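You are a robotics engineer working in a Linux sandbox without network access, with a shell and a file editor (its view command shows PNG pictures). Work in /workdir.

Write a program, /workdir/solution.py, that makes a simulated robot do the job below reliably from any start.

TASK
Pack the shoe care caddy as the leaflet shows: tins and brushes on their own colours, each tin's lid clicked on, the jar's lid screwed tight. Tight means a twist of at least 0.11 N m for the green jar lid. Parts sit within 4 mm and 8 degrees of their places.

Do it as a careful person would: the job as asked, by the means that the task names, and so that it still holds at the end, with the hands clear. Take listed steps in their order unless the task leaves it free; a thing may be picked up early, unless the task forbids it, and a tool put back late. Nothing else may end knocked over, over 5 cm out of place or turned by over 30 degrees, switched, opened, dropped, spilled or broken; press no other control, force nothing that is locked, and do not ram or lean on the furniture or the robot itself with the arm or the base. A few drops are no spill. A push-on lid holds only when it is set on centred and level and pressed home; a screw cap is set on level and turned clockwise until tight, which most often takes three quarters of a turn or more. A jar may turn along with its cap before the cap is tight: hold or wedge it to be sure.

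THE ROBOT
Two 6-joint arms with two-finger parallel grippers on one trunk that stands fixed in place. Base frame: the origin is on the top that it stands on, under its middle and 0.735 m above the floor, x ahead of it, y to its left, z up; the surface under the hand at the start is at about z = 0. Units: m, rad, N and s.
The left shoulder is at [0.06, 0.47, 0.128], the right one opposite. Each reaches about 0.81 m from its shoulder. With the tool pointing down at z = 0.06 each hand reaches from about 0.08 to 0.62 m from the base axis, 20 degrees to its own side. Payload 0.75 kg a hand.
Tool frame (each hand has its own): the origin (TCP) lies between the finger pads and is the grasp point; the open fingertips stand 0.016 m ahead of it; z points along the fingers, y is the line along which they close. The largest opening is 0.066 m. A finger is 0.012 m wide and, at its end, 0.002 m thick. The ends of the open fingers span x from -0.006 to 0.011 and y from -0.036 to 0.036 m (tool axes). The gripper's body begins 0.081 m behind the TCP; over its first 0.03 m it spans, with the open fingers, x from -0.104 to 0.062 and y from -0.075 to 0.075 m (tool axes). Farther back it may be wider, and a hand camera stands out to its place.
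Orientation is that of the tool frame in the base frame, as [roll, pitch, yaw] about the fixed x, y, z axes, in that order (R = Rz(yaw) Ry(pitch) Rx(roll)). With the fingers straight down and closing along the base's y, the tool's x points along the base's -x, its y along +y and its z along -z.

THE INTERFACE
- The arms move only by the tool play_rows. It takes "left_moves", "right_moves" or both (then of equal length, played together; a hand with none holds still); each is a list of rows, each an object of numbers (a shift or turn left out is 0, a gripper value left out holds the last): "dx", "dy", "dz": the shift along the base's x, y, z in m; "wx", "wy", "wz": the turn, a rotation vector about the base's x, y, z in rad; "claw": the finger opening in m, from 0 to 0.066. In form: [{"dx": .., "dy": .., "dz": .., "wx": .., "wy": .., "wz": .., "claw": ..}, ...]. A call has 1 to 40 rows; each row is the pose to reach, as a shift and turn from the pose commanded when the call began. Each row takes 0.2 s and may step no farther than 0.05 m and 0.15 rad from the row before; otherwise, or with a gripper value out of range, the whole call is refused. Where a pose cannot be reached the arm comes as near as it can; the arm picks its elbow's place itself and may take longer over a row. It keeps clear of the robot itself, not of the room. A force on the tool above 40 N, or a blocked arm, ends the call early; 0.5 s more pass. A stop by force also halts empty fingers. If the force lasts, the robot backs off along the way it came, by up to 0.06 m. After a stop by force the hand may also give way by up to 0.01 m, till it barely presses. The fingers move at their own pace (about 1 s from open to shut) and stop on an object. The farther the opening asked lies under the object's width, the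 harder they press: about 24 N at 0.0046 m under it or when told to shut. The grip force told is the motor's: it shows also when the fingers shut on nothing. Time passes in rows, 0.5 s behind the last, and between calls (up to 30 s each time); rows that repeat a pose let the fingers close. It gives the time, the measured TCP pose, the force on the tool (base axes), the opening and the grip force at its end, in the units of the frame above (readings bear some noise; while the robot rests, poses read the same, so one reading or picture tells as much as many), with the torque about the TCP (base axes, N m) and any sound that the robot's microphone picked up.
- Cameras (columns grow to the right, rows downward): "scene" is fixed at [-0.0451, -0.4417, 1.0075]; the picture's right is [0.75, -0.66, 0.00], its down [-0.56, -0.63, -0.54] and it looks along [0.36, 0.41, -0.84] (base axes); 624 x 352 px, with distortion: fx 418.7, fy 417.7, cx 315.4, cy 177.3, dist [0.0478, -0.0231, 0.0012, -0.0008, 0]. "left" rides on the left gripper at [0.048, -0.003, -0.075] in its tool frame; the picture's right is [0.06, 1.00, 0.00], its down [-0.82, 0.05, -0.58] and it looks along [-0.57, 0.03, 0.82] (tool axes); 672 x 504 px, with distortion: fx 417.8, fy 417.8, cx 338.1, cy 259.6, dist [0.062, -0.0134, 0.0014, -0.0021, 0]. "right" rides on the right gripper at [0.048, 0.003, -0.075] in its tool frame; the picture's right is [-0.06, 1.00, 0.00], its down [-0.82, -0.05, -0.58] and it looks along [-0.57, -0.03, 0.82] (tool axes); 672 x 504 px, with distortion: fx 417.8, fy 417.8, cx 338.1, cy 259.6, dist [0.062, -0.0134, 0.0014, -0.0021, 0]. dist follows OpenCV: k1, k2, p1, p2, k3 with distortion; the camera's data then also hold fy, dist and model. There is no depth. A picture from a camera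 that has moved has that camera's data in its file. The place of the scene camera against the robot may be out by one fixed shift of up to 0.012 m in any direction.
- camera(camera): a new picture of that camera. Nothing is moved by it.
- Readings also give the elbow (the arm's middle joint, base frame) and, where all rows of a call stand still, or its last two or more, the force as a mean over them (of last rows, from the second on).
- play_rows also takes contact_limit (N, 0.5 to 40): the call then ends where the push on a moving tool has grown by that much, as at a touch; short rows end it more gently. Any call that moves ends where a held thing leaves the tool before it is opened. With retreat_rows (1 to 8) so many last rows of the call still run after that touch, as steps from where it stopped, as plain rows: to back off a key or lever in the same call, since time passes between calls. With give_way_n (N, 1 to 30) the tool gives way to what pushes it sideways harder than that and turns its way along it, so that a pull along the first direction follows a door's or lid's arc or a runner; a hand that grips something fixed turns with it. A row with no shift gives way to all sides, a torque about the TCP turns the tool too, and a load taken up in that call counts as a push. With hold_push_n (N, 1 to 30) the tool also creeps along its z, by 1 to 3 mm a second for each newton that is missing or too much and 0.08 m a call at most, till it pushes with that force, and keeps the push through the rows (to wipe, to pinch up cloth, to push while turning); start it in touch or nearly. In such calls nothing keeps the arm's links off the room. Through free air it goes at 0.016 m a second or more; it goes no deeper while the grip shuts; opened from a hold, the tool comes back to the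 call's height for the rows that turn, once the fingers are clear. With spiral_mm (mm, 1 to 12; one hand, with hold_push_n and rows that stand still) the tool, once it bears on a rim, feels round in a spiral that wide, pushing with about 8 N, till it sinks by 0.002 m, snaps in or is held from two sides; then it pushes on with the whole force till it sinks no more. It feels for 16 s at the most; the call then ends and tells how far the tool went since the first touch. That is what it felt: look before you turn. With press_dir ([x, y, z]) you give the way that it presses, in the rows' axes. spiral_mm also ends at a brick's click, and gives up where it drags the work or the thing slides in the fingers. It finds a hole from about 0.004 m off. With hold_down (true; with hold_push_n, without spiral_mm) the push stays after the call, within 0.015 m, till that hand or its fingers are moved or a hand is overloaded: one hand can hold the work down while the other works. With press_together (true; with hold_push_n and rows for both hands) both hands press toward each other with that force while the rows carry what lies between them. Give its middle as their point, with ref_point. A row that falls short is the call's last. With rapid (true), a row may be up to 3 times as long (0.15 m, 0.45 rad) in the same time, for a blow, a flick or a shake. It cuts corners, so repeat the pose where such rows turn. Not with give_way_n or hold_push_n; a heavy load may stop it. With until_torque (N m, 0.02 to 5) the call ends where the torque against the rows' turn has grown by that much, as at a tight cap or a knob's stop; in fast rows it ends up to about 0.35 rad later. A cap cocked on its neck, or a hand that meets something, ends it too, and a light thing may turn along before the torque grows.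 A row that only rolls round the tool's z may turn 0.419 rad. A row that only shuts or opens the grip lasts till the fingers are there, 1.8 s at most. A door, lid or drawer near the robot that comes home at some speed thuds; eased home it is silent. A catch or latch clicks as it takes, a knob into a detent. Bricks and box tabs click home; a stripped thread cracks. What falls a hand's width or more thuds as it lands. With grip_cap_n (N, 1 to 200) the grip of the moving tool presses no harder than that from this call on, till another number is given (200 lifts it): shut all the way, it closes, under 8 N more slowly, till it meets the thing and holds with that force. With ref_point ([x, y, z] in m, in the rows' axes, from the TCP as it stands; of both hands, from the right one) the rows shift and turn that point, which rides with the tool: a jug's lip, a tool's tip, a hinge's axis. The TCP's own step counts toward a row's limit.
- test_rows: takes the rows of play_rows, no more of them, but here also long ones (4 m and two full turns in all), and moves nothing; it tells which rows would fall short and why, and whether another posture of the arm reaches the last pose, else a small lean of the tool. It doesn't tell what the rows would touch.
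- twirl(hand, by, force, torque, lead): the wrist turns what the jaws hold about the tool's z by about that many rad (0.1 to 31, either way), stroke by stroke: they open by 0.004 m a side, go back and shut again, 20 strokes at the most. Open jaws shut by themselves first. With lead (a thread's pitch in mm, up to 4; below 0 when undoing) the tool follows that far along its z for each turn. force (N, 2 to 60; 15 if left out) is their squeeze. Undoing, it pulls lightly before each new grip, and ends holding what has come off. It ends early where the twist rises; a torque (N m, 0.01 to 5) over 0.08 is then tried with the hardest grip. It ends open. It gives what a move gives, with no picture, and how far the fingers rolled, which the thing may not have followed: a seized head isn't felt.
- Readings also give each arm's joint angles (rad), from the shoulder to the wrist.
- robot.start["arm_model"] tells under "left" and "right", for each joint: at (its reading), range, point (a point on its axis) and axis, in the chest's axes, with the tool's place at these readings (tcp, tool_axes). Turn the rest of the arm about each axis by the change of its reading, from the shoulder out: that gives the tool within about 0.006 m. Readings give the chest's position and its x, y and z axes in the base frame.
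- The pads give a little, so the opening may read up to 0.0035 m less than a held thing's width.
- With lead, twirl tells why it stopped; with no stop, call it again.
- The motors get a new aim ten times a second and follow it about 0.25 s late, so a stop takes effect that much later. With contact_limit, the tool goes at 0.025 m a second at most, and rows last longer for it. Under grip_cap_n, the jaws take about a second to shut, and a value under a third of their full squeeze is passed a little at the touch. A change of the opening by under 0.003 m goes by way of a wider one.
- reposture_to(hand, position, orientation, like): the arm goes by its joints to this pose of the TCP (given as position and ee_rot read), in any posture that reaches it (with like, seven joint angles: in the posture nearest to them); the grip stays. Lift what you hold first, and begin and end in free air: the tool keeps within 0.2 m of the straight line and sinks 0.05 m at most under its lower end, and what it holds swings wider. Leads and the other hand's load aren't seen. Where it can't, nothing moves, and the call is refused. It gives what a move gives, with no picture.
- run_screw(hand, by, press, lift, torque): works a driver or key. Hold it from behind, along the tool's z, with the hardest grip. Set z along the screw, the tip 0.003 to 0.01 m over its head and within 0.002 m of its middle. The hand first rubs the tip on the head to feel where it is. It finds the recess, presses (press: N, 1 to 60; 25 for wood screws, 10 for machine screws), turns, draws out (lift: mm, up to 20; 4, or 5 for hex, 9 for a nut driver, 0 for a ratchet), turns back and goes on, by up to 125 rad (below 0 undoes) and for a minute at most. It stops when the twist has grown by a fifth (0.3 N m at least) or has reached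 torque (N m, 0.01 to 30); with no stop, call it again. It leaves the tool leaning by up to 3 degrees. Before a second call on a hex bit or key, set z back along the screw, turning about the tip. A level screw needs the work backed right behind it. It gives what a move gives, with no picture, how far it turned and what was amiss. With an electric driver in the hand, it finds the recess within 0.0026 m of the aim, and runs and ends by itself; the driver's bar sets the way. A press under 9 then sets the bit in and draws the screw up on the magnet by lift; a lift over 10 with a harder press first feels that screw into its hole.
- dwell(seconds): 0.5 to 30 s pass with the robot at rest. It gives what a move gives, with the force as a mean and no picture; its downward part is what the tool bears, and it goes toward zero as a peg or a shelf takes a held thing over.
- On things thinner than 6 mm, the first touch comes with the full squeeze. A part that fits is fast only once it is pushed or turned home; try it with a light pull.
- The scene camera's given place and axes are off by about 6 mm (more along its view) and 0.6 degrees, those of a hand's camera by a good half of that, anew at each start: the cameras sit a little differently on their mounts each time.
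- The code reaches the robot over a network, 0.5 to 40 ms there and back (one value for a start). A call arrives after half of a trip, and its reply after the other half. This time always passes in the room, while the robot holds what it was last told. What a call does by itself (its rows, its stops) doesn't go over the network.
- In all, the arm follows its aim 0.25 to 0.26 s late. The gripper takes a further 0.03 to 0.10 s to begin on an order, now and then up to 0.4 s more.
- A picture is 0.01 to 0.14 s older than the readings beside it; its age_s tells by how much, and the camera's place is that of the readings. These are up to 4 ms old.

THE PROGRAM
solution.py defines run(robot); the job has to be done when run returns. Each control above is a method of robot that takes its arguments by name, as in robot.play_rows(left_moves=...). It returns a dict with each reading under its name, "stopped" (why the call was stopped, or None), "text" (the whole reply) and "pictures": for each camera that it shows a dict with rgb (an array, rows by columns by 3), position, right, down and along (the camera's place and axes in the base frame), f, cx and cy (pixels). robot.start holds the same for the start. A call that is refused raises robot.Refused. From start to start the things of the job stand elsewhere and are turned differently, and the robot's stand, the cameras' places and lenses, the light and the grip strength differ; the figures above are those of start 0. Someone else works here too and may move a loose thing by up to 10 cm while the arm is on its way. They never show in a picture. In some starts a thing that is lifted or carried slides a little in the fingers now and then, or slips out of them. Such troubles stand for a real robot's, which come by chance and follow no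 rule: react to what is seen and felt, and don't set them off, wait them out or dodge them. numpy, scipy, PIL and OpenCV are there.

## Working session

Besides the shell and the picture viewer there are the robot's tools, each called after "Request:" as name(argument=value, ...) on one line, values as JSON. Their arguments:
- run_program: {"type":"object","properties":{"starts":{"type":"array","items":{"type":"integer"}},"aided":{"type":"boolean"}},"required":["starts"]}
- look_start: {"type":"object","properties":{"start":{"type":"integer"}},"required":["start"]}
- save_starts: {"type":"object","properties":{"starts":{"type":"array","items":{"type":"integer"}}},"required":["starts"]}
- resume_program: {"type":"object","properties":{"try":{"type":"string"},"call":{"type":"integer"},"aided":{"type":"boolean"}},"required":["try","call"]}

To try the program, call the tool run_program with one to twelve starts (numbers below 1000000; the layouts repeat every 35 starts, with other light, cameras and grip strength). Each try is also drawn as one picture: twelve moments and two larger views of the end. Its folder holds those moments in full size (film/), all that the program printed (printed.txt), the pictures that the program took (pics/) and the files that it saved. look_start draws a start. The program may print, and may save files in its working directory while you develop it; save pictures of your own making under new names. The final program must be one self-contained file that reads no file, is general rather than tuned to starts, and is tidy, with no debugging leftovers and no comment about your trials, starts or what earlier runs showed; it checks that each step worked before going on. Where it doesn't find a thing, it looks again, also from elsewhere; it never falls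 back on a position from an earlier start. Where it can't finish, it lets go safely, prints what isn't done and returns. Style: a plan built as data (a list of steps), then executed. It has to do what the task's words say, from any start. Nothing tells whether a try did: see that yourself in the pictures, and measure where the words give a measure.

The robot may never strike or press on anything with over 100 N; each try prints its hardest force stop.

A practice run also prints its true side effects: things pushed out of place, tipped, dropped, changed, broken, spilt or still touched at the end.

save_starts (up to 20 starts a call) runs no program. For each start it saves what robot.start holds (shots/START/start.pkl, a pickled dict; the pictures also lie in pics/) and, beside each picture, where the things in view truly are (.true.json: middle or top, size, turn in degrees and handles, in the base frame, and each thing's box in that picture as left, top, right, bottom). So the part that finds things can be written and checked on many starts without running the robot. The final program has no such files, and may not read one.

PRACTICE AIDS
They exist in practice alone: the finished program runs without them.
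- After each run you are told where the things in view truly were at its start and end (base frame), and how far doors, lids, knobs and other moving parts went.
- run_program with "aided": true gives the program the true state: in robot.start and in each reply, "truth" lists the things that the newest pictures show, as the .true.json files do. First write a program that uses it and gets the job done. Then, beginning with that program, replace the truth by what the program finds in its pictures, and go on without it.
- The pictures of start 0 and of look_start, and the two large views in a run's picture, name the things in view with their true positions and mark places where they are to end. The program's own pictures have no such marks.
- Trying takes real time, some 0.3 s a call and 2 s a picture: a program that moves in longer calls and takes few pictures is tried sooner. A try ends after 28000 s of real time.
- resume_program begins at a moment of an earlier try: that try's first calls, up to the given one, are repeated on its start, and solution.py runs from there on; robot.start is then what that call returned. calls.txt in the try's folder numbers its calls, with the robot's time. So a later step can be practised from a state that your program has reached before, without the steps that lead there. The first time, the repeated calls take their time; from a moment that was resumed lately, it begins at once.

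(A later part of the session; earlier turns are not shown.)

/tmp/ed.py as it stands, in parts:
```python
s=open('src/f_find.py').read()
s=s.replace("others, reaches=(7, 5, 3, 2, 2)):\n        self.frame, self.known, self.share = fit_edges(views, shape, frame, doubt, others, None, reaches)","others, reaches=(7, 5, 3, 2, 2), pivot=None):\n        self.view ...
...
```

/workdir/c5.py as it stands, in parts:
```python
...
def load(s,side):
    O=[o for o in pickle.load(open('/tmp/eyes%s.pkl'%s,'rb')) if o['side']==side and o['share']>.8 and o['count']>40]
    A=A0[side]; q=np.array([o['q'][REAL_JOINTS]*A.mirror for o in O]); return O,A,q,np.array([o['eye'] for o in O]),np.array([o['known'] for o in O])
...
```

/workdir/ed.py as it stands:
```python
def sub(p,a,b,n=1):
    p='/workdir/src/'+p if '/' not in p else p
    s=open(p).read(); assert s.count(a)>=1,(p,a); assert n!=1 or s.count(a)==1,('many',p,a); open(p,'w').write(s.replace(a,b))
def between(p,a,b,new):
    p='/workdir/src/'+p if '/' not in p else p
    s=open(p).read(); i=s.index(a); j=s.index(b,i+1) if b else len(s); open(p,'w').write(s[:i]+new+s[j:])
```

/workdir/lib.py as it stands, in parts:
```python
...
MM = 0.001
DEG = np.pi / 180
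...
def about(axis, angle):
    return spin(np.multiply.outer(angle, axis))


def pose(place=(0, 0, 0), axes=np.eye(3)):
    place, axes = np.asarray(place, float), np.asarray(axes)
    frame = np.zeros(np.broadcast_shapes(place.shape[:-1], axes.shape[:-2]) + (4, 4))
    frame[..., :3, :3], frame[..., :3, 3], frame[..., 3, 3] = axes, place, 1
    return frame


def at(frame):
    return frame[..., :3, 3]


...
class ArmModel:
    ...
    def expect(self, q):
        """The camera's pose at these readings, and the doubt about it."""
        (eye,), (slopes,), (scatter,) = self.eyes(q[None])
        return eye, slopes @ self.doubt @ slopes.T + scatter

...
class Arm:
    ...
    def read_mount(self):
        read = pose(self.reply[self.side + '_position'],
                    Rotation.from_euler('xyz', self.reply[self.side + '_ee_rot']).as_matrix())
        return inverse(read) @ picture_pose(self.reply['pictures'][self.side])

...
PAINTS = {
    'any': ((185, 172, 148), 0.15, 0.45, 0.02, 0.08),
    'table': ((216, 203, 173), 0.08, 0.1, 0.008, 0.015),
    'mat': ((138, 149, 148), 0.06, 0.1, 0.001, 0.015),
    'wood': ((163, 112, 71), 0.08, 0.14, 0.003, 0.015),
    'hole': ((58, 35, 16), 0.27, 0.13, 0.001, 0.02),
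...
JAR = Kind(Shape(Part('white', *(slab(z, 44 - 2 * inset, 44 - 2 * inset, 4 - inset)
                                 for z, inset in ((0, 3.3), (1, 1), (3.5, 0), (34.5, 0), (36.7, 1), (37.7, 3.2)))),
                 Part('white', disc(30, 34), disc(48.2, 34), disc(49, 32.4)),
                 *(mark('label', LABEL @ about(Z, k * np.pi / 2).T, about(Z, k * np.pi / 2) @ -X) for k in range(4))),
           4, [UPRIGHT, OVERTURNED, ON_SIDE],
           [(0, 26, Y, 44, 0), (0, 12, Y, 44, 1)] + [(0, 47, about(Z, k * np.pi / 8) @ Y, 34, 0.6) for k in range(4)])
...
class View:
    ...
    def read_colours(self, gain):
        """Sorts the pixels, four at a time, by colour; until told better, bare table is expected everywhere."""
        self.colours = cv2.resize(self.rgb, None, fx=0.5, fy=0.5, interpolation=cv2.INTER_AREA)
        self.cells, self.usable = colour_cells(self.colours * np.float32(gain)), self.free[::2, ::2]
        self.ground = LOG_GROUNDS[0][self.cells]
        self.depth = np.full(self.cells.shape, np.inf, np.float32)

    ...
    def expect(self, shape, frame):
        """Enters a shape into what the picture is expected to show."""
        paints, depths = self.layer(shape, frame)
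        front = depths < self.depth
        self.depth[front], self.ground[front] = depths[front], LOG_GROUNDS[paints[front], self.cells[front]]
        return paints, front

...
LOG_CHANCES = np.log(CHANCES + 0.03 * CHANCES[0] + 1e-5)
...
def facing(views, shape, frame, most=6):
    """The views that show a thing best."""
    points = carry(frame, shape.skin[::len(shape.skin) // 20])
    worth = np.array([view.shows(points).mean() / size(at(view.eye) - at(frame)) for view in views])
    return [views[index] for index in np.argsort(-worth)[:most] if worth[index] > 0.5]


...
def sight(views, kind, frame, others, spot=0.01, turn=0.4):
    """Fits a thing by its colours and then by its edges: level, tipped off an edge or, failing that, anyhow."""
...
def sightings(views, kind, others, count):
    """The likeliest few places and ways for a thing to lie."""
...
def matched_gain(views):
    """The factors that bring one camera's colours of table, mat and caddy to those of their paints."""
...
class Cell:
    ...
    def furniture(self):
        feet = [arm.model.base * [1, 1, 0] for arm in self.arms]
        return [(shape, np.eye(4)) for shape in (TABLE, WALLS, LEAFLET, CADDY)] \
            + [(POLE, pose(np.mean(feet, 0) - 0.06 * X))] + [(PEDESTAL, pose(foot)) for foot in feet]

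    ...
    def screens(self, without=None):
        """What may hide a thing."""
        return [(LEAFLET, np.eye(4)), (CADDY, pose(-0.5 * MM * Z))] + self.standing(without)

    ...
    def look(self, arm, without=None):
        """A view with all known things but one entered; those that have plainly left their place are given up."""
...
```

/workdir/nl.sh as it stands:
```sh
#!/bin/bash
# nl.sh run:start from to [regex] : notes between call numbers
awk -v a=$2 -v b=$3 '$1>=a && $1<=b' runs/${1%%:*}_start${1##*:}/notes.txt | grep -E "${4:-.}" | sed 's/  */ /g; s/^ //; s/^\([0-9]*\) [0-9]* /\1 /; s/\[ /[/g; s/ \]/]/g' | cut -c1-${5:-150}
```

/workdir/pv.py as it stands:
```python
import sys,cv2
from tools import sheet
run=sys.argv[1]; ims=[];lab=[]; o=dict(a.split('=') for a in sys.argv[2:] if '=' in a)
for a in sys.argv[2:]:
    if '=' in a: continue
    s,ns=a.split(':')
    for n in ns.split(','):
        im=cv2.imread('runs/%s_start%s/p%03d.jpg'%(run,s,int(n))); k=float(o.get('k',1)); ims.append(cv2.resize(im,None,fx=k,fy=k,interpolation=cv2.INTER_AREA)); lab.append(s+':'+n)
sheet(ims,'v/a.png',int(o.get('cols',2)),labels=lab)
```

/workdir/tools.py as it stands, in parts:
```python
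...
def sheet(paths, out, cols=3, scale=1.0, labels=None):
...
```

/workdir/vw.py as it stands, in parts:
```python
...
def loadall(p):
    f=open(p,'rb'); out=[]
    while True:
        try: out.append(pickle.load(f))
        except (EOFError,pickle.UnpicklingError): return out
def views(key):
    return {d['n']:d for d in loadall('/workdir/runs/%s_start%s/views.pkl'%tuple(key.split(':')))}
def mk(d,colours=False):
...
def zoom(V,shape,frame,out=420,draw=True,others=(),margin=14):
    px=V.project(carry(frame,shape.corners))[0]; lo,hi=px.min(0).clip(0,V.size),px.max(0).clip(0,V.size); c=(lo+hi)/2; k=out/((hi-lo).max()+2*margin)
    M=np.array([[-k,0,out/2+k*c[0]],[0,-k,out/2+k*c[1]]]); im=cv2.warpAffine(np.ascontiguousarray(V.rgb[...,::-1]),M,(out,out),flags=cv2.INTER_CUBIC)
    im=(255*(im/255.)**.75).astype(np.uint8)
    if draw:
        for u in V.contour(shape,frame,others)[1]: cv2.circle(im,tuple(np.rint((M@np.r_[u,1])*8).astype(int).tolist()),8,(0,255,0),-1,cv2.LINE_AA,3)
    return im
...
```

```bash
cd /workdir && cat runs/021_start42/pics/004_left.json | tr -d ' \n' | head -c 900; echo; cat > rp.py <<'E'
# replay of a run's pictures through the present code
from vw import *
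import json,lib,time,re
lib.note=lambda *a:None
class Replay:
    class Refused(Exception): pass
    def __init__(s,key):
        s.run,s.st=key.split(':'); s.dir='/workdir/runs/%s_start%s/'%(s.run,s.st); s.start=pickle.load(open('/workdir/shots/%s/start.pkl'%s.st,'rb')); s.log=loadall(s.dir+'log.pkl'); s.i=0
    def camera(s,camera):
        f=s.dir+'pics/%03d_%s'%(s.i+2,camera); p=dict(s.start['pictures'][camera]); p['rgb']=cv2.imread(f+'.png')[...,::-1].copy(); return {'pictures':{camera:p}}
def replay(key,upto,cls=Packer,act=None):
    R=Replay(key); C=cls(R); by={A.side:A for A in C.arms}; out=[]
    for R.i,(name,kw,r) in enumerate(R.log[:upto]):
        if name=='camera':
            V=(act or (lambda C,A:C.look(A)))(C,by[kw['camera']]); V.call=R.i+1; out.append(V)
        else:
            for A in C.arms: A.reply=r
    return C,out
def regain(C,views):
    for A in C.arms:
        own=[V for V in views if V.arm is A]; A.gain=matched_gain(own[:12])
        for V in own:
            V.read_colours(A.gain)
            for b in C.furniture(): V.expect(*b)
E
cat > c9.py <<'E'
from rp import *
C,V=replay('021:42',154); regain(C,V); print(len(V),[v.call for v in V])
F=pose(np.array([191-358,169-42,5])*MM,about(Z,165*DEG))
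vs=facing(V,JAR.shape,F); print([v.call for v in vs])
pickle.dump((V,),open('/tmp/v42.pkl','wb')) if 0 else 0
g=sight(vs,JAR,F,C.screens()); print(g.share,g.odds,g.merit,at(g.frame)*1e3,g.frame[:3,2]*100)
for c in (3,6):
  for h in sightings(V,JAR,C.screens(),c): print(c,'%.2f %.2f %.2f'%(h.share,h.odds,h.merit),at(h.frame)*1e3,h.frame[:3,2]*100)
sheet([zoom(v,JAR.shape,g.frame,330) for v in vs],'v/a.png',4,labels=[v.call for v in vs])
E
OMP_NUM_THREADS=1 python3 c9.py
```

```text
{"position":[0.1474,0.0514,0.3517],"right":[0.2799,0.9599,0.0154],"down":[0.7674,-0.2332,0.5973],"along":[0.5769,-0.1553,-0.8018],"f":417.8,"cx":338.1,"cy":259.6,"fy":417.8,"dist":[0.062,-0.0134,0.0014,-0.0021,0],"model":"radial","age_s":0.032}[ WARN:0@1.835] global loadsave.cpp:275 findDecoder imread_('/workdir/runs/021_start42/pics/008_left.png'): can't open/read file: check file path/integrity
Traceback (most recent call last):
  File "/workdir/c9.py", line 2, in <module>
    C,V=replay('021:42',154); regain(C,V); print(len(V),[v.call for v in V])
        ~~~~~~^^^^^^^^^^^^^^
  File "/workdir/rp.py", line 15, in replay
    V=(act or (lambda C,A:C.look(A)))(C,by[kw['camera']]); V.call=R.i+1; out.append(V)
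  File "/workdir/rp.py", line 15, in <lambda>
    V=(act or (lambda C,A:C.look(A)))(C,by[kw['camera']]); V.call=R.i+1; out.append(V)
                          ~~~~~~^^^
  File "/workdir/lib.py", line 1320, in look
    view = self.snap(arm)
  File "/workdir/lib.py", line 1292, in snap
    picture = arm.ask('camera', camera=arm.side)['pictures'][arm.side]
              ~~~~~~~^^^^^^^^^^^^^^^^^^^^^^^^^^^
  File "/workdir/lib.py", line 228, in ask
    reply = getattr(self.robot, control)(**arguments)
  File "/workdir/rp.py", line 10, in camera
    f=s.dir+'pics/%03d_%s'%(s.i+2,camera); p=dict(s.start['pictures'][camera]); p['rgb']=cv2.imread(f+'.png')[...,::-1].copy(); return {'pictures':{camera:p}}
                                                                                         ~~~~~~~~~~~~~~~~~~~~^^^^^^^^^^
TypeError: 'NoneType' object is not subscriptable
```

```bash
cd /workdir && python3 - <<'E'
from ed import *
sub('/workdir/rp.py',"s.i=0\n","s.i=0\n        s.pics=sorted((f for f in glob.glob(s.dir+'pics/*.png') if '/000_' not in f),key=lambda f:int(f.split('/')[-1].split('_')[0])); s.pics=dict(zip([i for i,x in enumerate(s.log) if x[0]=='camera'],s.pics))\n")
sub('/workdir/rp.py',"f=s.dir+'pics/%03d_%s'%(s.i+2,camera);","f=s.pics[s.i][:-4]; assert f.endswith(camera);")
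E
OMP_NUM_THREADS=1 python3 c9.py
```

```text
70 [3, 5, 7, 9, 11, 14, 16, 18, 20, 22, 24, 26, 29, 31, 33, 35, 37, 40, 42, 44, 46, 48, 50, 52, 55, 57, 61, 64, 66, 68, 70, 72, 74, 76, 78, 81, 83, 85, 88, 90, 92, 94, 96, 98, 100, 102, 105, 107, 109, 111, 113, 116, 118, 120, 122, 124, 126, 128, 131, 133, 135, 137, 139, 142, 144, 146, 148, 150, 152, 154]
[64, 113, 11, 24, 126, 116]
0.9414299642903611 0.9506556273577358 1.1315610897619082 [-162.   126.8    5.9] [-21.1  -0.1  97.8]
3 0.02 1.55 -0.06 [-375.8 -341.2   22.3] [ 79.8 -60.3  -0.6]
3 0.00 1.35 -0.10 [-311.9 -207.8   21.9] [ 78.7 -61.7   0. ]
3 0.00 1.43 -0.10 [-285.  -231.9   22. ] [-52.1  85.4  -0.2]
6 0.01 1.53 -0.08 [-385.5 -362.    22. ] [ 94.3 -33.4  -0.1]
6 0.00 1.36 -0.10 [-313.7 -208.7   21.9] [ 72.9 -68.5  -0. ]
6 0.00 1.43 -0.10 [-314.4 -202.3   22. ] [ 56.7 -82.4  -0. ]
6 0.01 1.55 -0.07 [-374.5 -343.1   22.1] [ 80.4 -59.5  -0.1]
6 0.00 1.25 -0.09 [-320.9 -208.6   49.5] [  3.6  -0.1 -99.9]
6 0.00 1.42 -0.10 [-306.2 -194.6   22.1] [ 53.5 -84.5  -0.2]
```

View /workdir/v/a.png

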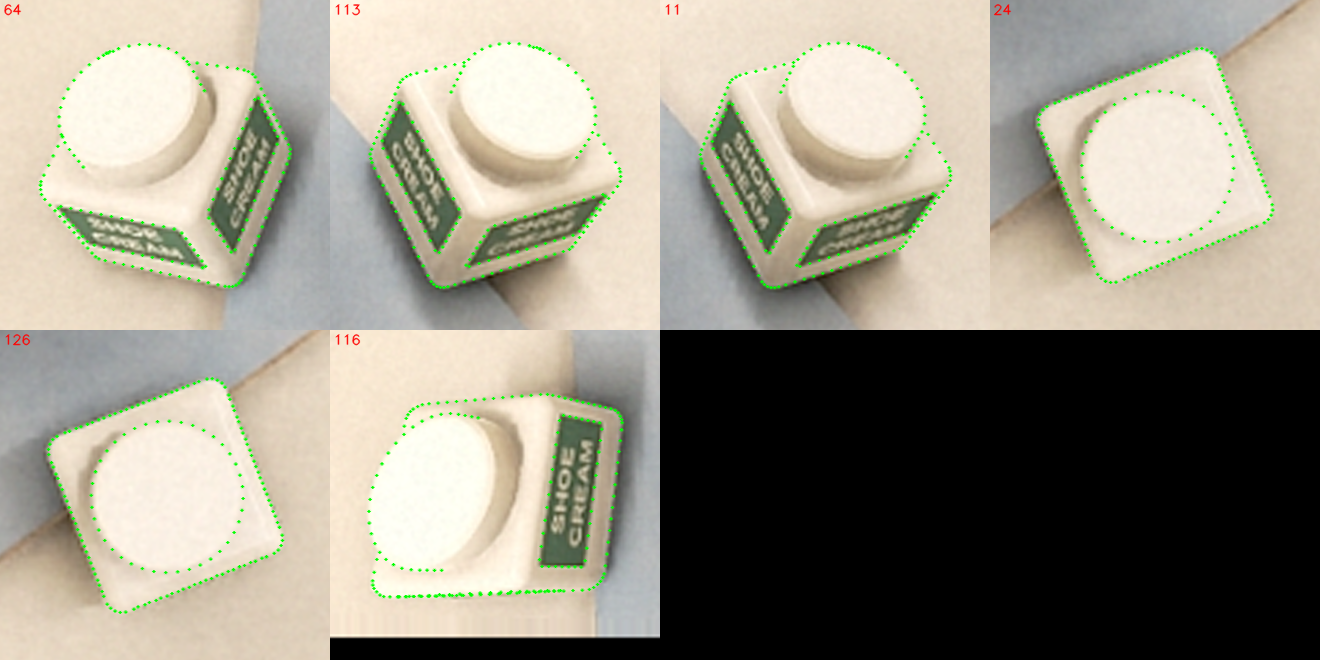

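```bash
cd /workdir && cat > c9.py <<'E'
from rp import *
C,V=replay('021:42',154); regain(C,V)
for v in V: del v.arm
pickle.dump(V,open('/tmp/v42.pkl','wb'))
F=pose(np.array([-320,-230,5])*MM,about(Z,165*DEG))
vs=facing(V,JAR.shape,F,4); ims=[]
for v in vs:
    ims.append(cv2.resize(v.rgb[...,::-1],None,fx=.5,fy=.5))
for p in ('white','label'):
  for v in vs:
    w=np.clip(LOG_CHANCES[list(PAINTS).index(p),v.cells]-v.ground,-3,3)*v.usable; ims.append(cv2.cvtColor(np.uint8(w*40+128),cv2.COLOR_GRAY2BGR))
sheet(ims,'v/a.png',4)
print([v.colours[126,168] for v in vs],[A.gain*100 for A in C.arms])
E
OMP_NUM_THREADS=1 python3 c9.py
```

```text
[array([111, 110, 101], dtype=uint8), array([108, 105,  95], dtype=uint8), array([64, 59, 46], dtype=uint8), array([240, 220, 191], dtype=uint8)] [array([89.6, 94.2, 92.5]), array([196.3, 196.4, 193.6])]
```

View /workdir/v/a.png

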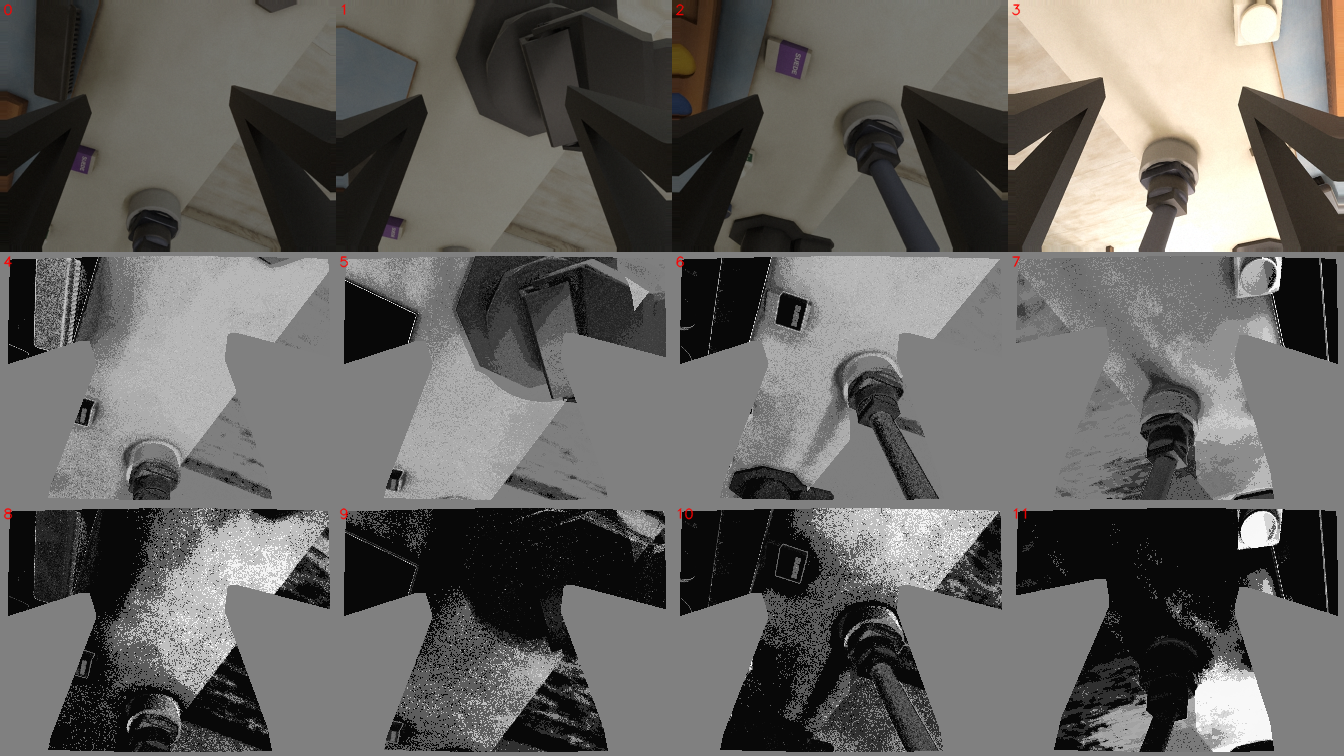

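```bash
cd /workdir && ./nl.sh 021:64 118 262 "LEG|TROUBLE|STOP|lower|down|refit|RECOVER|SOUND|closed" 130
```

```text
119 lower 27.00 miss [0.2 0.3 -26.2 -0.5 -2.3 0.] tool [0.1 0.3 0.8]
121 down [0. -0.3 -4.2 -20.2 4.4 0.]
123 down [-2.1 -1.9 -1.6 -45.2 30.5 0.]
126 refit p21 second dauber cad 0.90 sh 0.72 od 2.35 move [-1.2 -0.7 -1.2 -36.8 22.2 2.6] err [0.5 0.7 0.4] tilt 1/0
126 LEG horn right 1.44 from [94.5 -340.2 12.1] z [54.1 0.2 -84.1] to home
128 refit p22 horn cad 0.65 sh 0.78 od 2.61 move [-0.7 -0.4 -0. -4.6 7.3 7.1] err [-0.1 0.3 0.] tilt 2/2
131 closed 36.50 38.00 33.50
137 lower 38.00 miss [-2.6 -0.6 -32.1 -4. 0.1 13.2] tool [-2.5 -0.3 4.9]
139 lower 38.00 miss [0.6 0.2 -31.6 4.5 -4.5 4.5] tool [0.2 -0.3 5.7]
141 lower 27.00 miss [-0.4 -0.1 -31.3 -6.3 5.1 -2.9] tool [0.2 0.6 -4.5]
143 lower 27.00 miss [-0.5 0. -31.1 -5.9 0.3 -1.] tool [-0.5 0.7 -4.3]
145 lower 27.00 miss [-0.2 0.7 -30.7 -5.8 -0.9 1.3] tool [-0.2 1.2 -4.2]
147 lower 27.00 miss [-0.5 -0.3 -30.6 -3.7 1.6 3.7] tool [-0.3 0.1 -3.7]
149 lower 27.00 miss [1.3 -0.2 -30.8 -0.3 -5. 3.6] tool [0.7 -0.3 -4.1]
151 lower 27.00 miss [0.9 -0.3 -33.5 -2.6 -2.1 4.7] tool [0.6 -0.1 -6.4]
153 lower 27.00 miss [-0.8 -0.8 -30.5 0.1 1.7 -6.4] tool [-0.6 -0.8 -3.6]
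155 lower 27.00 miss [-0. 0.5 -30.7 3.1 0.4 -2.6] tool [0. 0.3 -3.6]
157 lower 27.00 miss [-0.7 0.1 -31. 0.9 3.5 -8.3] tool [-0.3 -0.1 -3.6]
159 lower 27.00 miss [-0.5 0.4 -31. 1.7 0.1 -1.5] tool [-0.5 0.4 -4.]
161 lower 27.00 miss [0.8 -0.5 -31.4 0.5 -1.3 -5.] tool [0.7 -0.5 -4.4]
163 lower 27.00 miss [0.1 -1.8 -36.8 -11.9 -0.6 11.6] tool [0. -0.5 -10.1]
163 TROUBLE horn does not go in
170 lower 6.00 miss [-0.9 1.3 -5.4 2.7 -1.3 5.1] tool [-1.2 0.8 0.4]
172 lower -1.50 miss [-0.3 -2.3 1.8 -5.9 -0.9 -16.8] tool [0.3 -1.2 -0.2]
175 refit p42 horn cad 0.99 sh 0.27 od 1.66 move [3.1 -2.7 9. -302.9 -205.1 -57.4] err [-1.2 5.8 42.1] tilt 52/91
175 RECOVER FAILED horn is not where it was
180 LEG horn left 5.45 from [-167.4 -164.3 3.8] z [-4. -2.9 -99.9] to [-210. 120. 3.]
183 refit p43 horn cad 0.79 sh 0.79 od 2.96 move [-0.8 0. -0.8 42.9 -31.8 -7.4] err [0.2 -0. 0.5] tilt 89/91
186 closed 36.50 38.00 32.80
187 STOPPED stopped in row 4 (left hand): the held thing left the tool; the commanded pose is now the measured one
187 TROUBLE stopped in row 4 (left hand): the held thing left the tool; the commanded pose is now the measured one
194 LEG horn right 5.77 from [-167.7 -163.9 3.9] z [-4.6 -3. -99.8] to [-300. -311.9 3.]
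197 refit p44 horn cad 0.90 sh 0.79 od 2.92 move [0.9 1.1 -0.9 45.4 -38.6 8.5] err [0. 1.6 0.5] tilt 89/91
200 closed 36.50 38.00 33.10
203 TROUBLE horn is not in the fingers
209 LEG horn left 3.05 from [-308.5 -307.6 3.8] z [-38.9 -59.5 -70.3] to home
212 refit p45 horn cad 0.00 sh 0.77 od 2.15 move [-1.1 0.1 0.8 0.1 -3. 6.9] err [-1. 0.5 1.] tilt 90/91
215 closed 36.50 38.00 33.30
220 lower 38.00 miss [0.5 -1.3 -36.4 -1.5 1.1 1.6] tool [0.8 -1.2 1.4]
222 lower 27.00 miss [0.4 1.2 -29.2 4. 1.1 3.2] tool [0.5 0.8 -2.2]
224 down [-0.1 1.3 -2.6 11.3 11. 7.8]
226 down [0. -0.2 -0.4 8.3 11.4 15.]
229 refit p51 horn cad 0.96 sh 0.97 od 2.96 move [0. 0.2 0.4 5.6 -8.8 2.8] err [0.3 0.5 0.8] tilt 1/0
229 LEG eraser right 2.04 from [-100.7 -407.3 8.1] z [-0.1 -0. -100.] to home
232 refit p52 eraser cad 0.95 sh 0.95 od 2.78 move [0.1 0.6 -0.1 -0.1 -0. -11.2] err [0.5 0.3 -0.] tilt 0/0
235 closed 19.00 20.00 32.90
241 lower 38.00 miss [-0.7 0.8 -35.7 4.7 0.8 5.1] tool [-0.6 0.6 2.4]
243 lower 27.00 miss [-0.9 -0.4 -32.8 -8.2 4.7 -5.1] tool [-0.7 0.1 -5.9]
245 lower 27.00 miss [-0.4 0. -30. -4.7 0.9 1.2] tool [-0.3 0.4 -3.1]
247 down [1.2 2.5 -3. 27.9 -0.7 -3.4]
249 down [1. 2.7 -1.4 29.8 5.3 -0.8]
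252 refit p59 eraser cad 0.95 sh 0.98 od 2.57 move [1. 2.4 -1.4 30.4 -3. -0.4] err [0.7 0.7 -0.] tilt 0/0
252 LEG stick right 3.79 from [-153.3 -380.6 13.3] z [-6.9 -25. -96.6] to [-206.2 -319.5 13.]
255 refit p60 stick cad 0.91 sh 0.63 od 2.10 move [-2.5 -6. 1.8 -305.8 -83.8 43.9] err [0.5 -1.7 -4.] tilt 99/90
257 STOPPED stopped in row 11 (right hand): the force on the tool passed its limit at 44 N (the readings are from after th
257 TROUBLE stopped in row 11 (right hand): the force on the tool passed its limit at 44 N (the readings are from after the stop);
258 TROUBLE stick is out of reach
259 TROUBLE stick is out of reach
259 TROUBLE stick is out of reach
259 TROUBLE stick is out of reach
259 LEG black brush right 1.82 from [-118.6 -311.2 8.1] z [1.6 -25.8 -96.6] to home
261 refit p61 black brush cad 1.00 sh 0.36 od 1.38 move [-1. -30.7 -0.1 0.1 0.7 58.4] err [-0.6 24.1 0.] tilt 0/0
261 TROUBLE black brush has shifted
261 LEG black brush right 1.70 from [-119.6 -341.9 8.] z [3. -25.7 -96.6] to home
```

```bash
cd /workdir && ./nl.sh 021:64 133 163 "held" 140 | head -8; ./nl.sh 021:64 255 257 . 200; python3 pv.py 021 64:27,31,60,35
```

```text
135 held p23 horn cad 0.98 sh 0.64 od 1.28 move [-1.3 0.3 -0.1 3.5 16.3 -7.1] err [-1.2 1. 1.3] tilt 1/0
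137 held p24 horn cad 0.98 sh 0.73 od 1.29 move [-0.4 0.8 -1.1 8.5 4.7 -11.7] err [-0.9 0.3 0.1] tilt 0/1
139 held p25 horn cad 0.97 sh 0.83 od 1.20 move [0.3 0.4 -0.7 4.2 -2. -1.1] err [-0.9 1.1 -0.4] tilt 0/1
141 held p26 horn cad 0.99 sh 0.74 od 1.45 move [0.3 0. -0.2 -0.5 -2.9 4.2] err [-1.4 0.8 -0.7] tilt 0/1
143 held p27 horn cad 0.98 sh 0.84 od 1.38 move [-0.1 0. -0.2 0.1 1.5 0.4] err [-1. 0.6 -0.9] tilt 0/0
145 held p28 horn cad 0.98 sh 0.81 od 1.27 move [0.1 0.1 -0.5 1.5 -0.1 0.9] err [-1.2 1. -1.3] tilt 0/0
147 held p29 horn cad 0.98 sh 0.78 od 1.38 move [-0. 0. -0. 0.2 0.2 -1.8] err [-1.1 1.1 -1.4] tilt 0/0
149 held p30 horn cad 0.97 sh 0.84 od 1.17 move [-0.1 0.1 -0.2 2. 0.4 -5.6] err [-1.5 0.2 -1.2] tilt 0/1
255 refit p60 stick cad 0.91 sh 0.63 od 2.10 move [-2.5 -6. 1.8 -305.8 -83.8 43.9] err [0.5 -1.7 -4.] tilt 99/90
257 STOPPED stopped in row 11 (right hand): the force on the tool passed its limit at 44 N (the readings are from after th
257 TROUBLE stopped in row 11 (right hand): the force on the tool passed its limit at 44 N (the readings are from after the stop); the commanded pose is now the measured one
```

View /workdir/v/a.png

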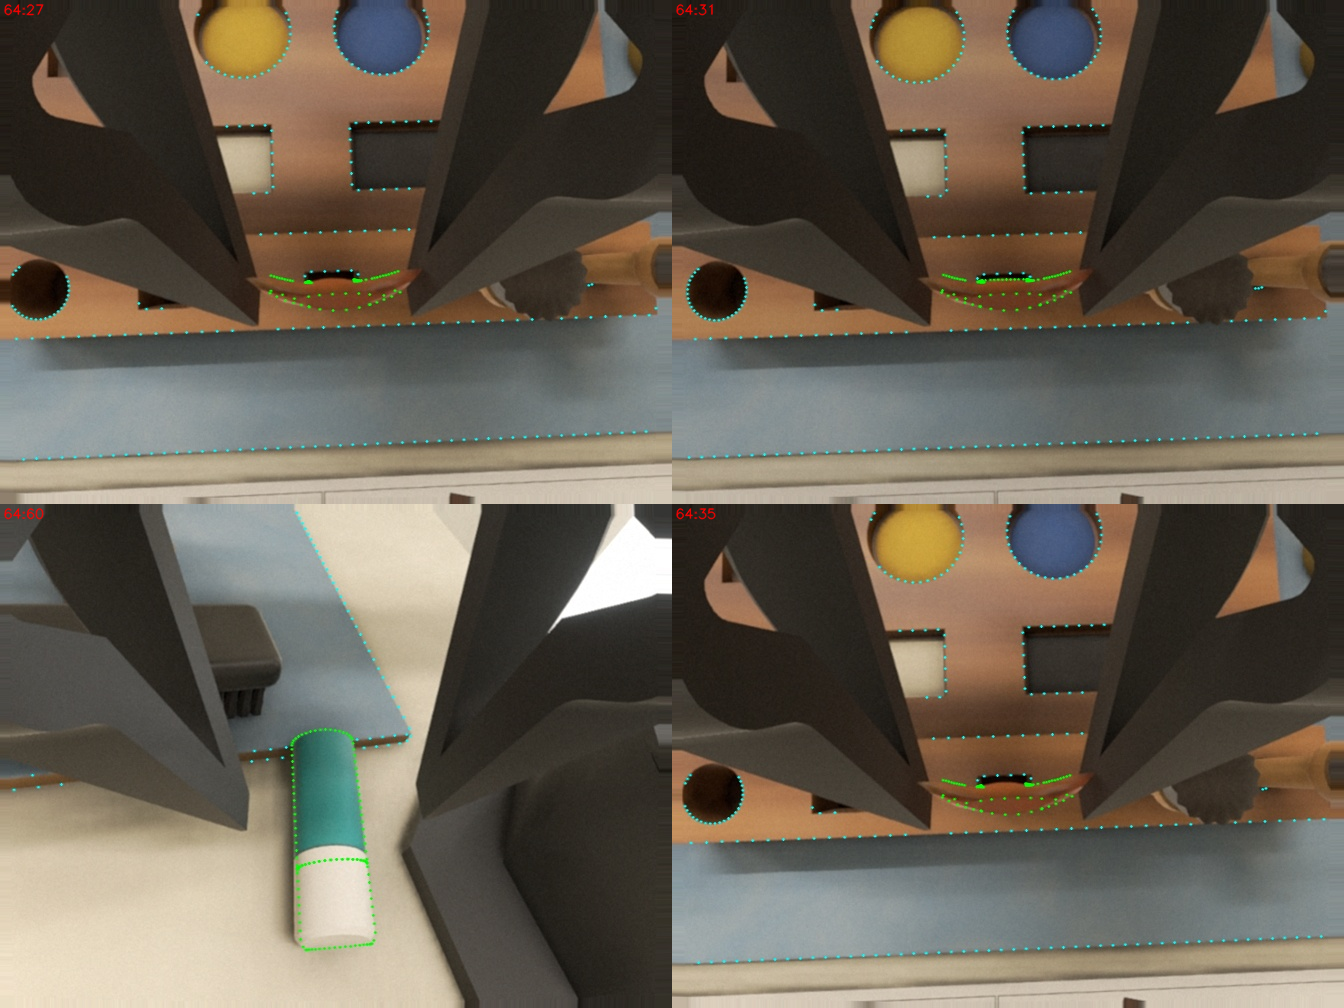

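```bash
cd /workdir && ./nl.sh 021:61 325 452 "LEG|TROUBLE|STOP|lower|down|refit|RECOVER|SOUND|closed" 125 | awk 'NR<=60'
```

```text
327 refit p64 black brush cad 0.93 sh 0.98 od 0.53 move [-0. -1.1 -2.4 -10.9 145.4 7.2] err [0.5 -0.9 -0.4] tilt 0/0
327 LEG beige brush right 0.67 from [-1. -372.9 8.1] z [-0. -0. -100.] to home
330 refit p65 beige brush cad 0.80 sh 0.58 od 1.31 move [30.6 -8.8 -0.2 74.2 25.2 -22.8] err [-7.1 -46.9 -0.1] tilt 4/0
330 TROUBLE beige brush has shifted
330 LEG beige brush right 0.75 from [29.5 -381.7 7.9] z [-2.5 7.4 -99.7] to home
333 refit p66 beige brush cad 1.00 sh 0.45 od 0.97 move [-0.6 -1.1 0.1 -74.3 -24.3 -9.1] err [-8. -46.7 0.] tilt 0/0
336 closed 39.00 40.00 33.10
342 lower 15.00 miss [1.4 2.8 -12.2 11.7 -23.4 5.1] tool [0.8 1.7 2.5]
344 lower 15.00 miss [0.3 2.7 -13.8 26.4 -8.4 0.2] tool [0.3 -0. 0.7]
346 lower 15.00 miss [0.2 -1.1 -16.4 -29.1 -12.5 -8.1] tool [-0.2 -0.2 -0.8]
348 lower 4.00 miss [-1.6 -0.7 -8.4 13.2 -6.4 0.9] tool [-1.7 0.3 -3.3]
350 lower 4.00 miss [-1.2 0.2 -8.4 20. -12.9 2.6] tool [-1.6 0.8 -4.2]
352 lower 4.00 miss [-0.7 -0.1 -8. 36.3 -5. 3.5] tool [-0.8 -0.1 -4.2]
354 lower 4.00 miss [-0.7 0.3 -7.7 45.2 -5.7 9.1] tool [-0.6 -0.3 -5.2]
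356 lower 4.00 miss [0.5 -2.7 -9.4 -17.3 -8.2 -6.6] tool [0.2 -0.6 -4.]
358 lower 15.00 miss [2.2 -0.8 -15.2 26.4 -22.4 3.8] tool [1.6 -0.5 -0.7]
360 lower 4.00 miss [-0.2 -1.6 -9.4 -8.6 -2.8 -5.8] tool [-0.4 -0.1 -4.4]
362 lower 4.00 miss [-1.2 -0. -10.3 -38.6 4.6 28.] tool [-0.3 0.1 -5.3]
364 lower 4.00 miss [-0.2 -1. -10.7 -13.6 -10. 9.1] tool [-0.4 -0. -5.8]
366 lower 4.00 miss [-0.7 -0.9 -11.1 -24. 4.8 -1.3] tool [-0.5 0.2 -6.3]
368 lower 4.00 miss [-1.2 0.3 -11.9 -25.1 -10.9 17.3] tool [-1. 0.6 -7.2]
370 lower 4.00 miss [0. -0.4 -12.3 -29.4 -1. -7.8] tool [-0.2 0.7 -7.4]
372 lower 4.00 miss [-0.9 1.3 -12.9 -57.4 -9. 24.6] tool [-0.3 0.4 -8.1]
372 TROUBLE beige brush does not go in
378 lower 6.00 miss [25.8 4.8 -8.1 102.1 -803. 124.9] tool [-2.4 -0.1 -6.9]
380 lower 6.00 miss [-9.4 -3.6 -25.9 -16.6 -39. -12.4] tool [-11.1 -3. -20.2]
382 lower 6.00 miss [-9.3 -3.7 -26.2 -20.4 -44.3 -1.] tool [-11.1 -2.8 -20.2]
384 lower -1.50 miss [-8.4 -3.9 -26.2 -25.7 -67.4 8.1] tool [-11.2 -2.8 -28.]
386 down [-19.4 -9.7 -43. -40.5 -147.3 3.5]
388 down [-32.5 -15.7 -46.9 -70.5 -193. -12.6]
388 RECOVER FAILED beige brush does not go in
394 lower 6.00 miss [0.8 1.3 -5.9 1.1 -3.1 -6.7] tool [0.4 1.3 -0.1]
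396 lower -1.50 miss [-1.6 -1.5 -4.3 -12.9 -4.8 -5.6] tool [-2. -0.8 -5.7]
398 down [-1.8 -1.5 -3.5 -25.4 8.6 -17.7]
400 down [-1.3 -1.4 -2.9 -26.3 17.4 -22.]
403 refit p98 beige brush cad 0.81 sh 1.00 od 2.57 move [1.1 16.1 -2.6 -28.4 16.1 104.7] err [-0.7 1.6 0.3] tilt 0/0
403 LEG beige brush right 0.68 from [-222.7 -202.5 0.3] z [-0. -0.1 -100.] to home
406 refit p99 beige brush cad 0.94 sh 0.94 od 2.86 move [0.2 -0.3 0.4 -18.8 -0.5 1.6] err [-0.5 1.6 0.8] tilt 1/0
409 closed 39.00 40.00 32.90
415 lower 15.00 miss [1.5 1. -13.4 2.6 -4.9 3.3] tool [1.4 1.1 1.8]
417 lower 4.00 miss [-1.4 1.6 -9.3 22.9 2.2 -2.6] tool [-1.4 1.1 -5.2]
419 lower 4.00 miss [0.3 0.4 -7.8 34.8 -4.1 3.4] tool [0.1 -0.5 -3.7]
421 lower 4.00 miss [0.1 -0.2 -7. 58.6 0.4 6.8] tool [0.1 -1.5 -2.8]
423 down [0.5 0.4 -5.5 85.9 -2.5 8.9]
425 down [0.1 0.3 -5.5 86.4 1.9 12.4]
427 lower 15.00 miss [1.7 -0.6 -16.4 2.7 -9.6 -0.4] tool [1.4 -0.7 -1.4]
429 lower 4.00 miss [1. 0.7 -6.7 52.8 9.9 5.] tool [1.3 -0.7 -2.5]
431 down [0.7 1.9 -5.9 86.3 9.5 9.8]
433 down [0.4 0.8 -6.1 84.9 18.1 11.1]
435 lower 15.00 miss [0.3 0.1 -15.5 4.5 -4.3 1.9] tool [0.2 -0.1 -0.6]
437 lower 4.00 miss [-1.1 0.3 -8.9 25.4 7.8 6.4] tool [-0.9 -0.2 -4.9]
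437 TROUBLE beige brush does not go in
443 lower 6.00 miss [2.6 0.4 -6.7 4.2 -8.3 -3.5] tool [2.2 0.2 -0.1]
445 lower 6.00 miss [-0.8 -1.3 -5.7 -0.5 1. 0.7] tool [-0.8 -1.3 0.3]
447 lower -1.50 miss [-1.1 0.1 -0.6 1.1 -2.4 0.2] tool [-1.1 0.1 -2.1]
450 refit p118 beige brush cad 1.00 sh 1.00 od 2.96 move [0.5 -0.8 -0.5 1.3 -2.4 -2.7] err [-0.5 -0.9 0.] tilt 0/0
450 LEG beige brush right 2.09 from [-73.5 -340.9 8.] z [22.4 12.9 -96.6] to home
452 refit p119 beige brush cad 0.79 sh 1.00 od 2.98 move [0.1 0.6 0. -0.5 0.4 -2.9] err [-0.3 -0.3 0.1] tilt 0/0
```

```bash
cd /workdir && ./nl.sh 021:64 259 345 "LEG|TROUBLE|STOP|lower|down|refit|RECOVER|SOUND|closed" 125 | awk 'NR<=45'
```

```text
259 TROUBLE stick is out of reach
259 TROUBLE stick is out of reach
259 TROUBLE stick is out of reach
259 LEG black brush right 1.82 from [-118.6 -311.2 8.1] z [1.6 -25.8 -96.6] to home
261 refit p61 black brush cad 1.00 sh 0.36 od 1.38 move [-1. -30.7 -0.1 0.1 0.7 58.4] err [-0.6 24.1 0.] tilt 0/0
261 TROUBLE black brush has shifted
261 LEG black brush right 1.70 from [-119.6 -341.9 8.] z [3. -25.7 -96.6] to home
263 refit p62 black brush cad 1.00 sh 0.69 od 1.91 move [-0.3 -0.3 -0.1 -0.3 -0. -58.6] err [-0.9 23.8 -0.1] tilt 0/0
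266 closed 39.10 40.00 33.20
272 lower 15.00 miss [-0.6 1.3 -14.2 0.1 -0.9 -2.8] tool [-0.6 -0.7 0.7]
274 lower 4.00 miss [-0.3 -1.2 -7. -24.3 2.6 -1.] tool [-0.1 0. -3.]
276 down [-1.6 -1.7 -6.7 -102.7 9.2 -11.1]
278 down [-1.2 -1.8 -5.4 -95.7 14.9 -7.1]
278 TROUBLE out of reach
285 lower 6.00 miss [-0.1 1. -6.3 -0.1 2.2 2.5] tool [-0. 1. -0.4]
287 lower -1.50 miss [0. -0.5 -0.2 1.9 -2.8 2.] tool [-0.1 -0.7 -1.7]
290 refit p72 black brush cad 0.98 sh 0.74 od 1.59 move [-0.4 0.3 -0.2 2.3 -2.8 -1.] err [-0.4 22.8 -0.] tilt 0/0
290 LEG black brush right 1.93 from [-225.4 -259.2 -0.] z [0.1 25.9 -96.6] to home
292 refit p73 black brush cad 0.83 sh 0.74 od 2.00 move [0.6 -2.9 -0. -0.1 0. -0.3] err [0.1 20. -0.1] tilt 0/0
295 closed 39.10 40.00 32.60
301 lower 15.00 miss [-0.1 -3.6 -22.7 -18.4 20.7 1.5] tool [0.5 -2.7 -7.2]
303 lower 15.00 miss [0.9 0.9 -7.7 19. -6.8 -5.] tool [0.6 1.9 7.1]
305 lower 4.00 miss [0.3 -1.9 -8.2 11.4 -0.4 3.1] tool [0.3 0.2 -4.1]
307 lower 4.00 miss [0.7 0.2 -8.8 5.6 0. -0.5] tool [0.7 0.3 -5.1]
309 lower 4.00 miss [-1.1 0.5 -9.8 -5.6 4.6 3.3] tool [-1. 0.7 -5.7]
311 lower 4.00 miss [-0.5 -1.2 -12.2 -8.6 6.4 3.2] tool [-0.3 -0.2 -7.9]
313 lower 4.00 miss [0.1 -0.8 -7.8 13.5 -4.3 -2.5] tool [-0. 0.1 -3.9]
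315 lower 4.00 miss [0.4 -0.7 -8.8 1.2 -9.3 -2.7] tool [0.2 -0.4 -5.1]
317 lower 4.00 miss [-0.8 -0.7 -11.9 -6.3 5.5 -0.] tool [-0.6 -0.4 -7.6]
319 lower 4.00 miss [0.8 -0.1 -7.7 14.5 -3.5 0.3] tool [0.6 0. -3.9]
321 lower 4.00 miss [-0.2 2.3 -7.2 24.9 1.6 5.7] tool [-0.1 0. -3.7]
323 down [-0.7 4.3 -4. 89.2 7.5 10.6]
325 down [-0.8 6.2 -3.2 103.4 16.8 14.5]
327 lower 15.00 miss [-1.2 0.5 -20.2 13.8 2.7 2.7] tool [-1.3 -0.6 -5.7]
329 lower 4.00 miss [0.7 1.7 -7.9 2.3 9.3 6.3] tool [1.1 0.9 -4.1]
331 lower 4.00 miss [-0.3 -0.2 -7.4 3.2 0.9 3.4] tool [-0.2 0. -3.4]
333 down [-1.3 1.1 -5.7 36.6 7.5 26.5]
335 down [-1.6 0.4 -6. 35.7 12.3 35.]
337 lower 15.00 miss [-1.4 1.6 -17.7 13.4 5.3 2.] tool [-1.4 0.8 -3.1]
339 lower 4.00 miss [-0.1 -0.5 -11.6 -1.6 9.5 -1.6] tool [0.2 -0.3 -7.9]
339 TROUBLE black brush does not go in
345 lower 6.00 miss [0.2 1.6 -6.6 15.7 3.4 -0.1] tool [0.4 1.3 -0.2]
```

```bash
cd /workdir && python3 pv.py 021 64:62,64,72 61:66,70,100 cols=3 k=0.66; ./nl.sh 021:61 410 437 "held" 140 | head -4
```

```text
413 held p100 beige brush cad 0.67 sh 0.93 od 1.88 move [0.3 1.3 0.5 -23.4 -2.1 0.6] err [-0.4 1.5 1.5] tilt 5/4
415 held p101 beige brush cad 0.67 sh 0.96 od 2.10 move [-0. 0.1 0.1 -1.3 1.5 -0.3] err [-0.3 1. 0.4] tilt 3/3
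417 held p102 beige brush cad 0.80 sh 1.00 od 2.29 move [-0.1 -0.5 0.1 -23.5 3. -3.2] err [-0.5 0.8 1.3] tilt 3/3
419 held p103 beige brush cad 0.74 sh 0.95 od 2.24 move [-0.1 -1.1 0.1 -39.6 2.2 -4.8] err [-0.1 1.2 0.8] tilt 3/3
```

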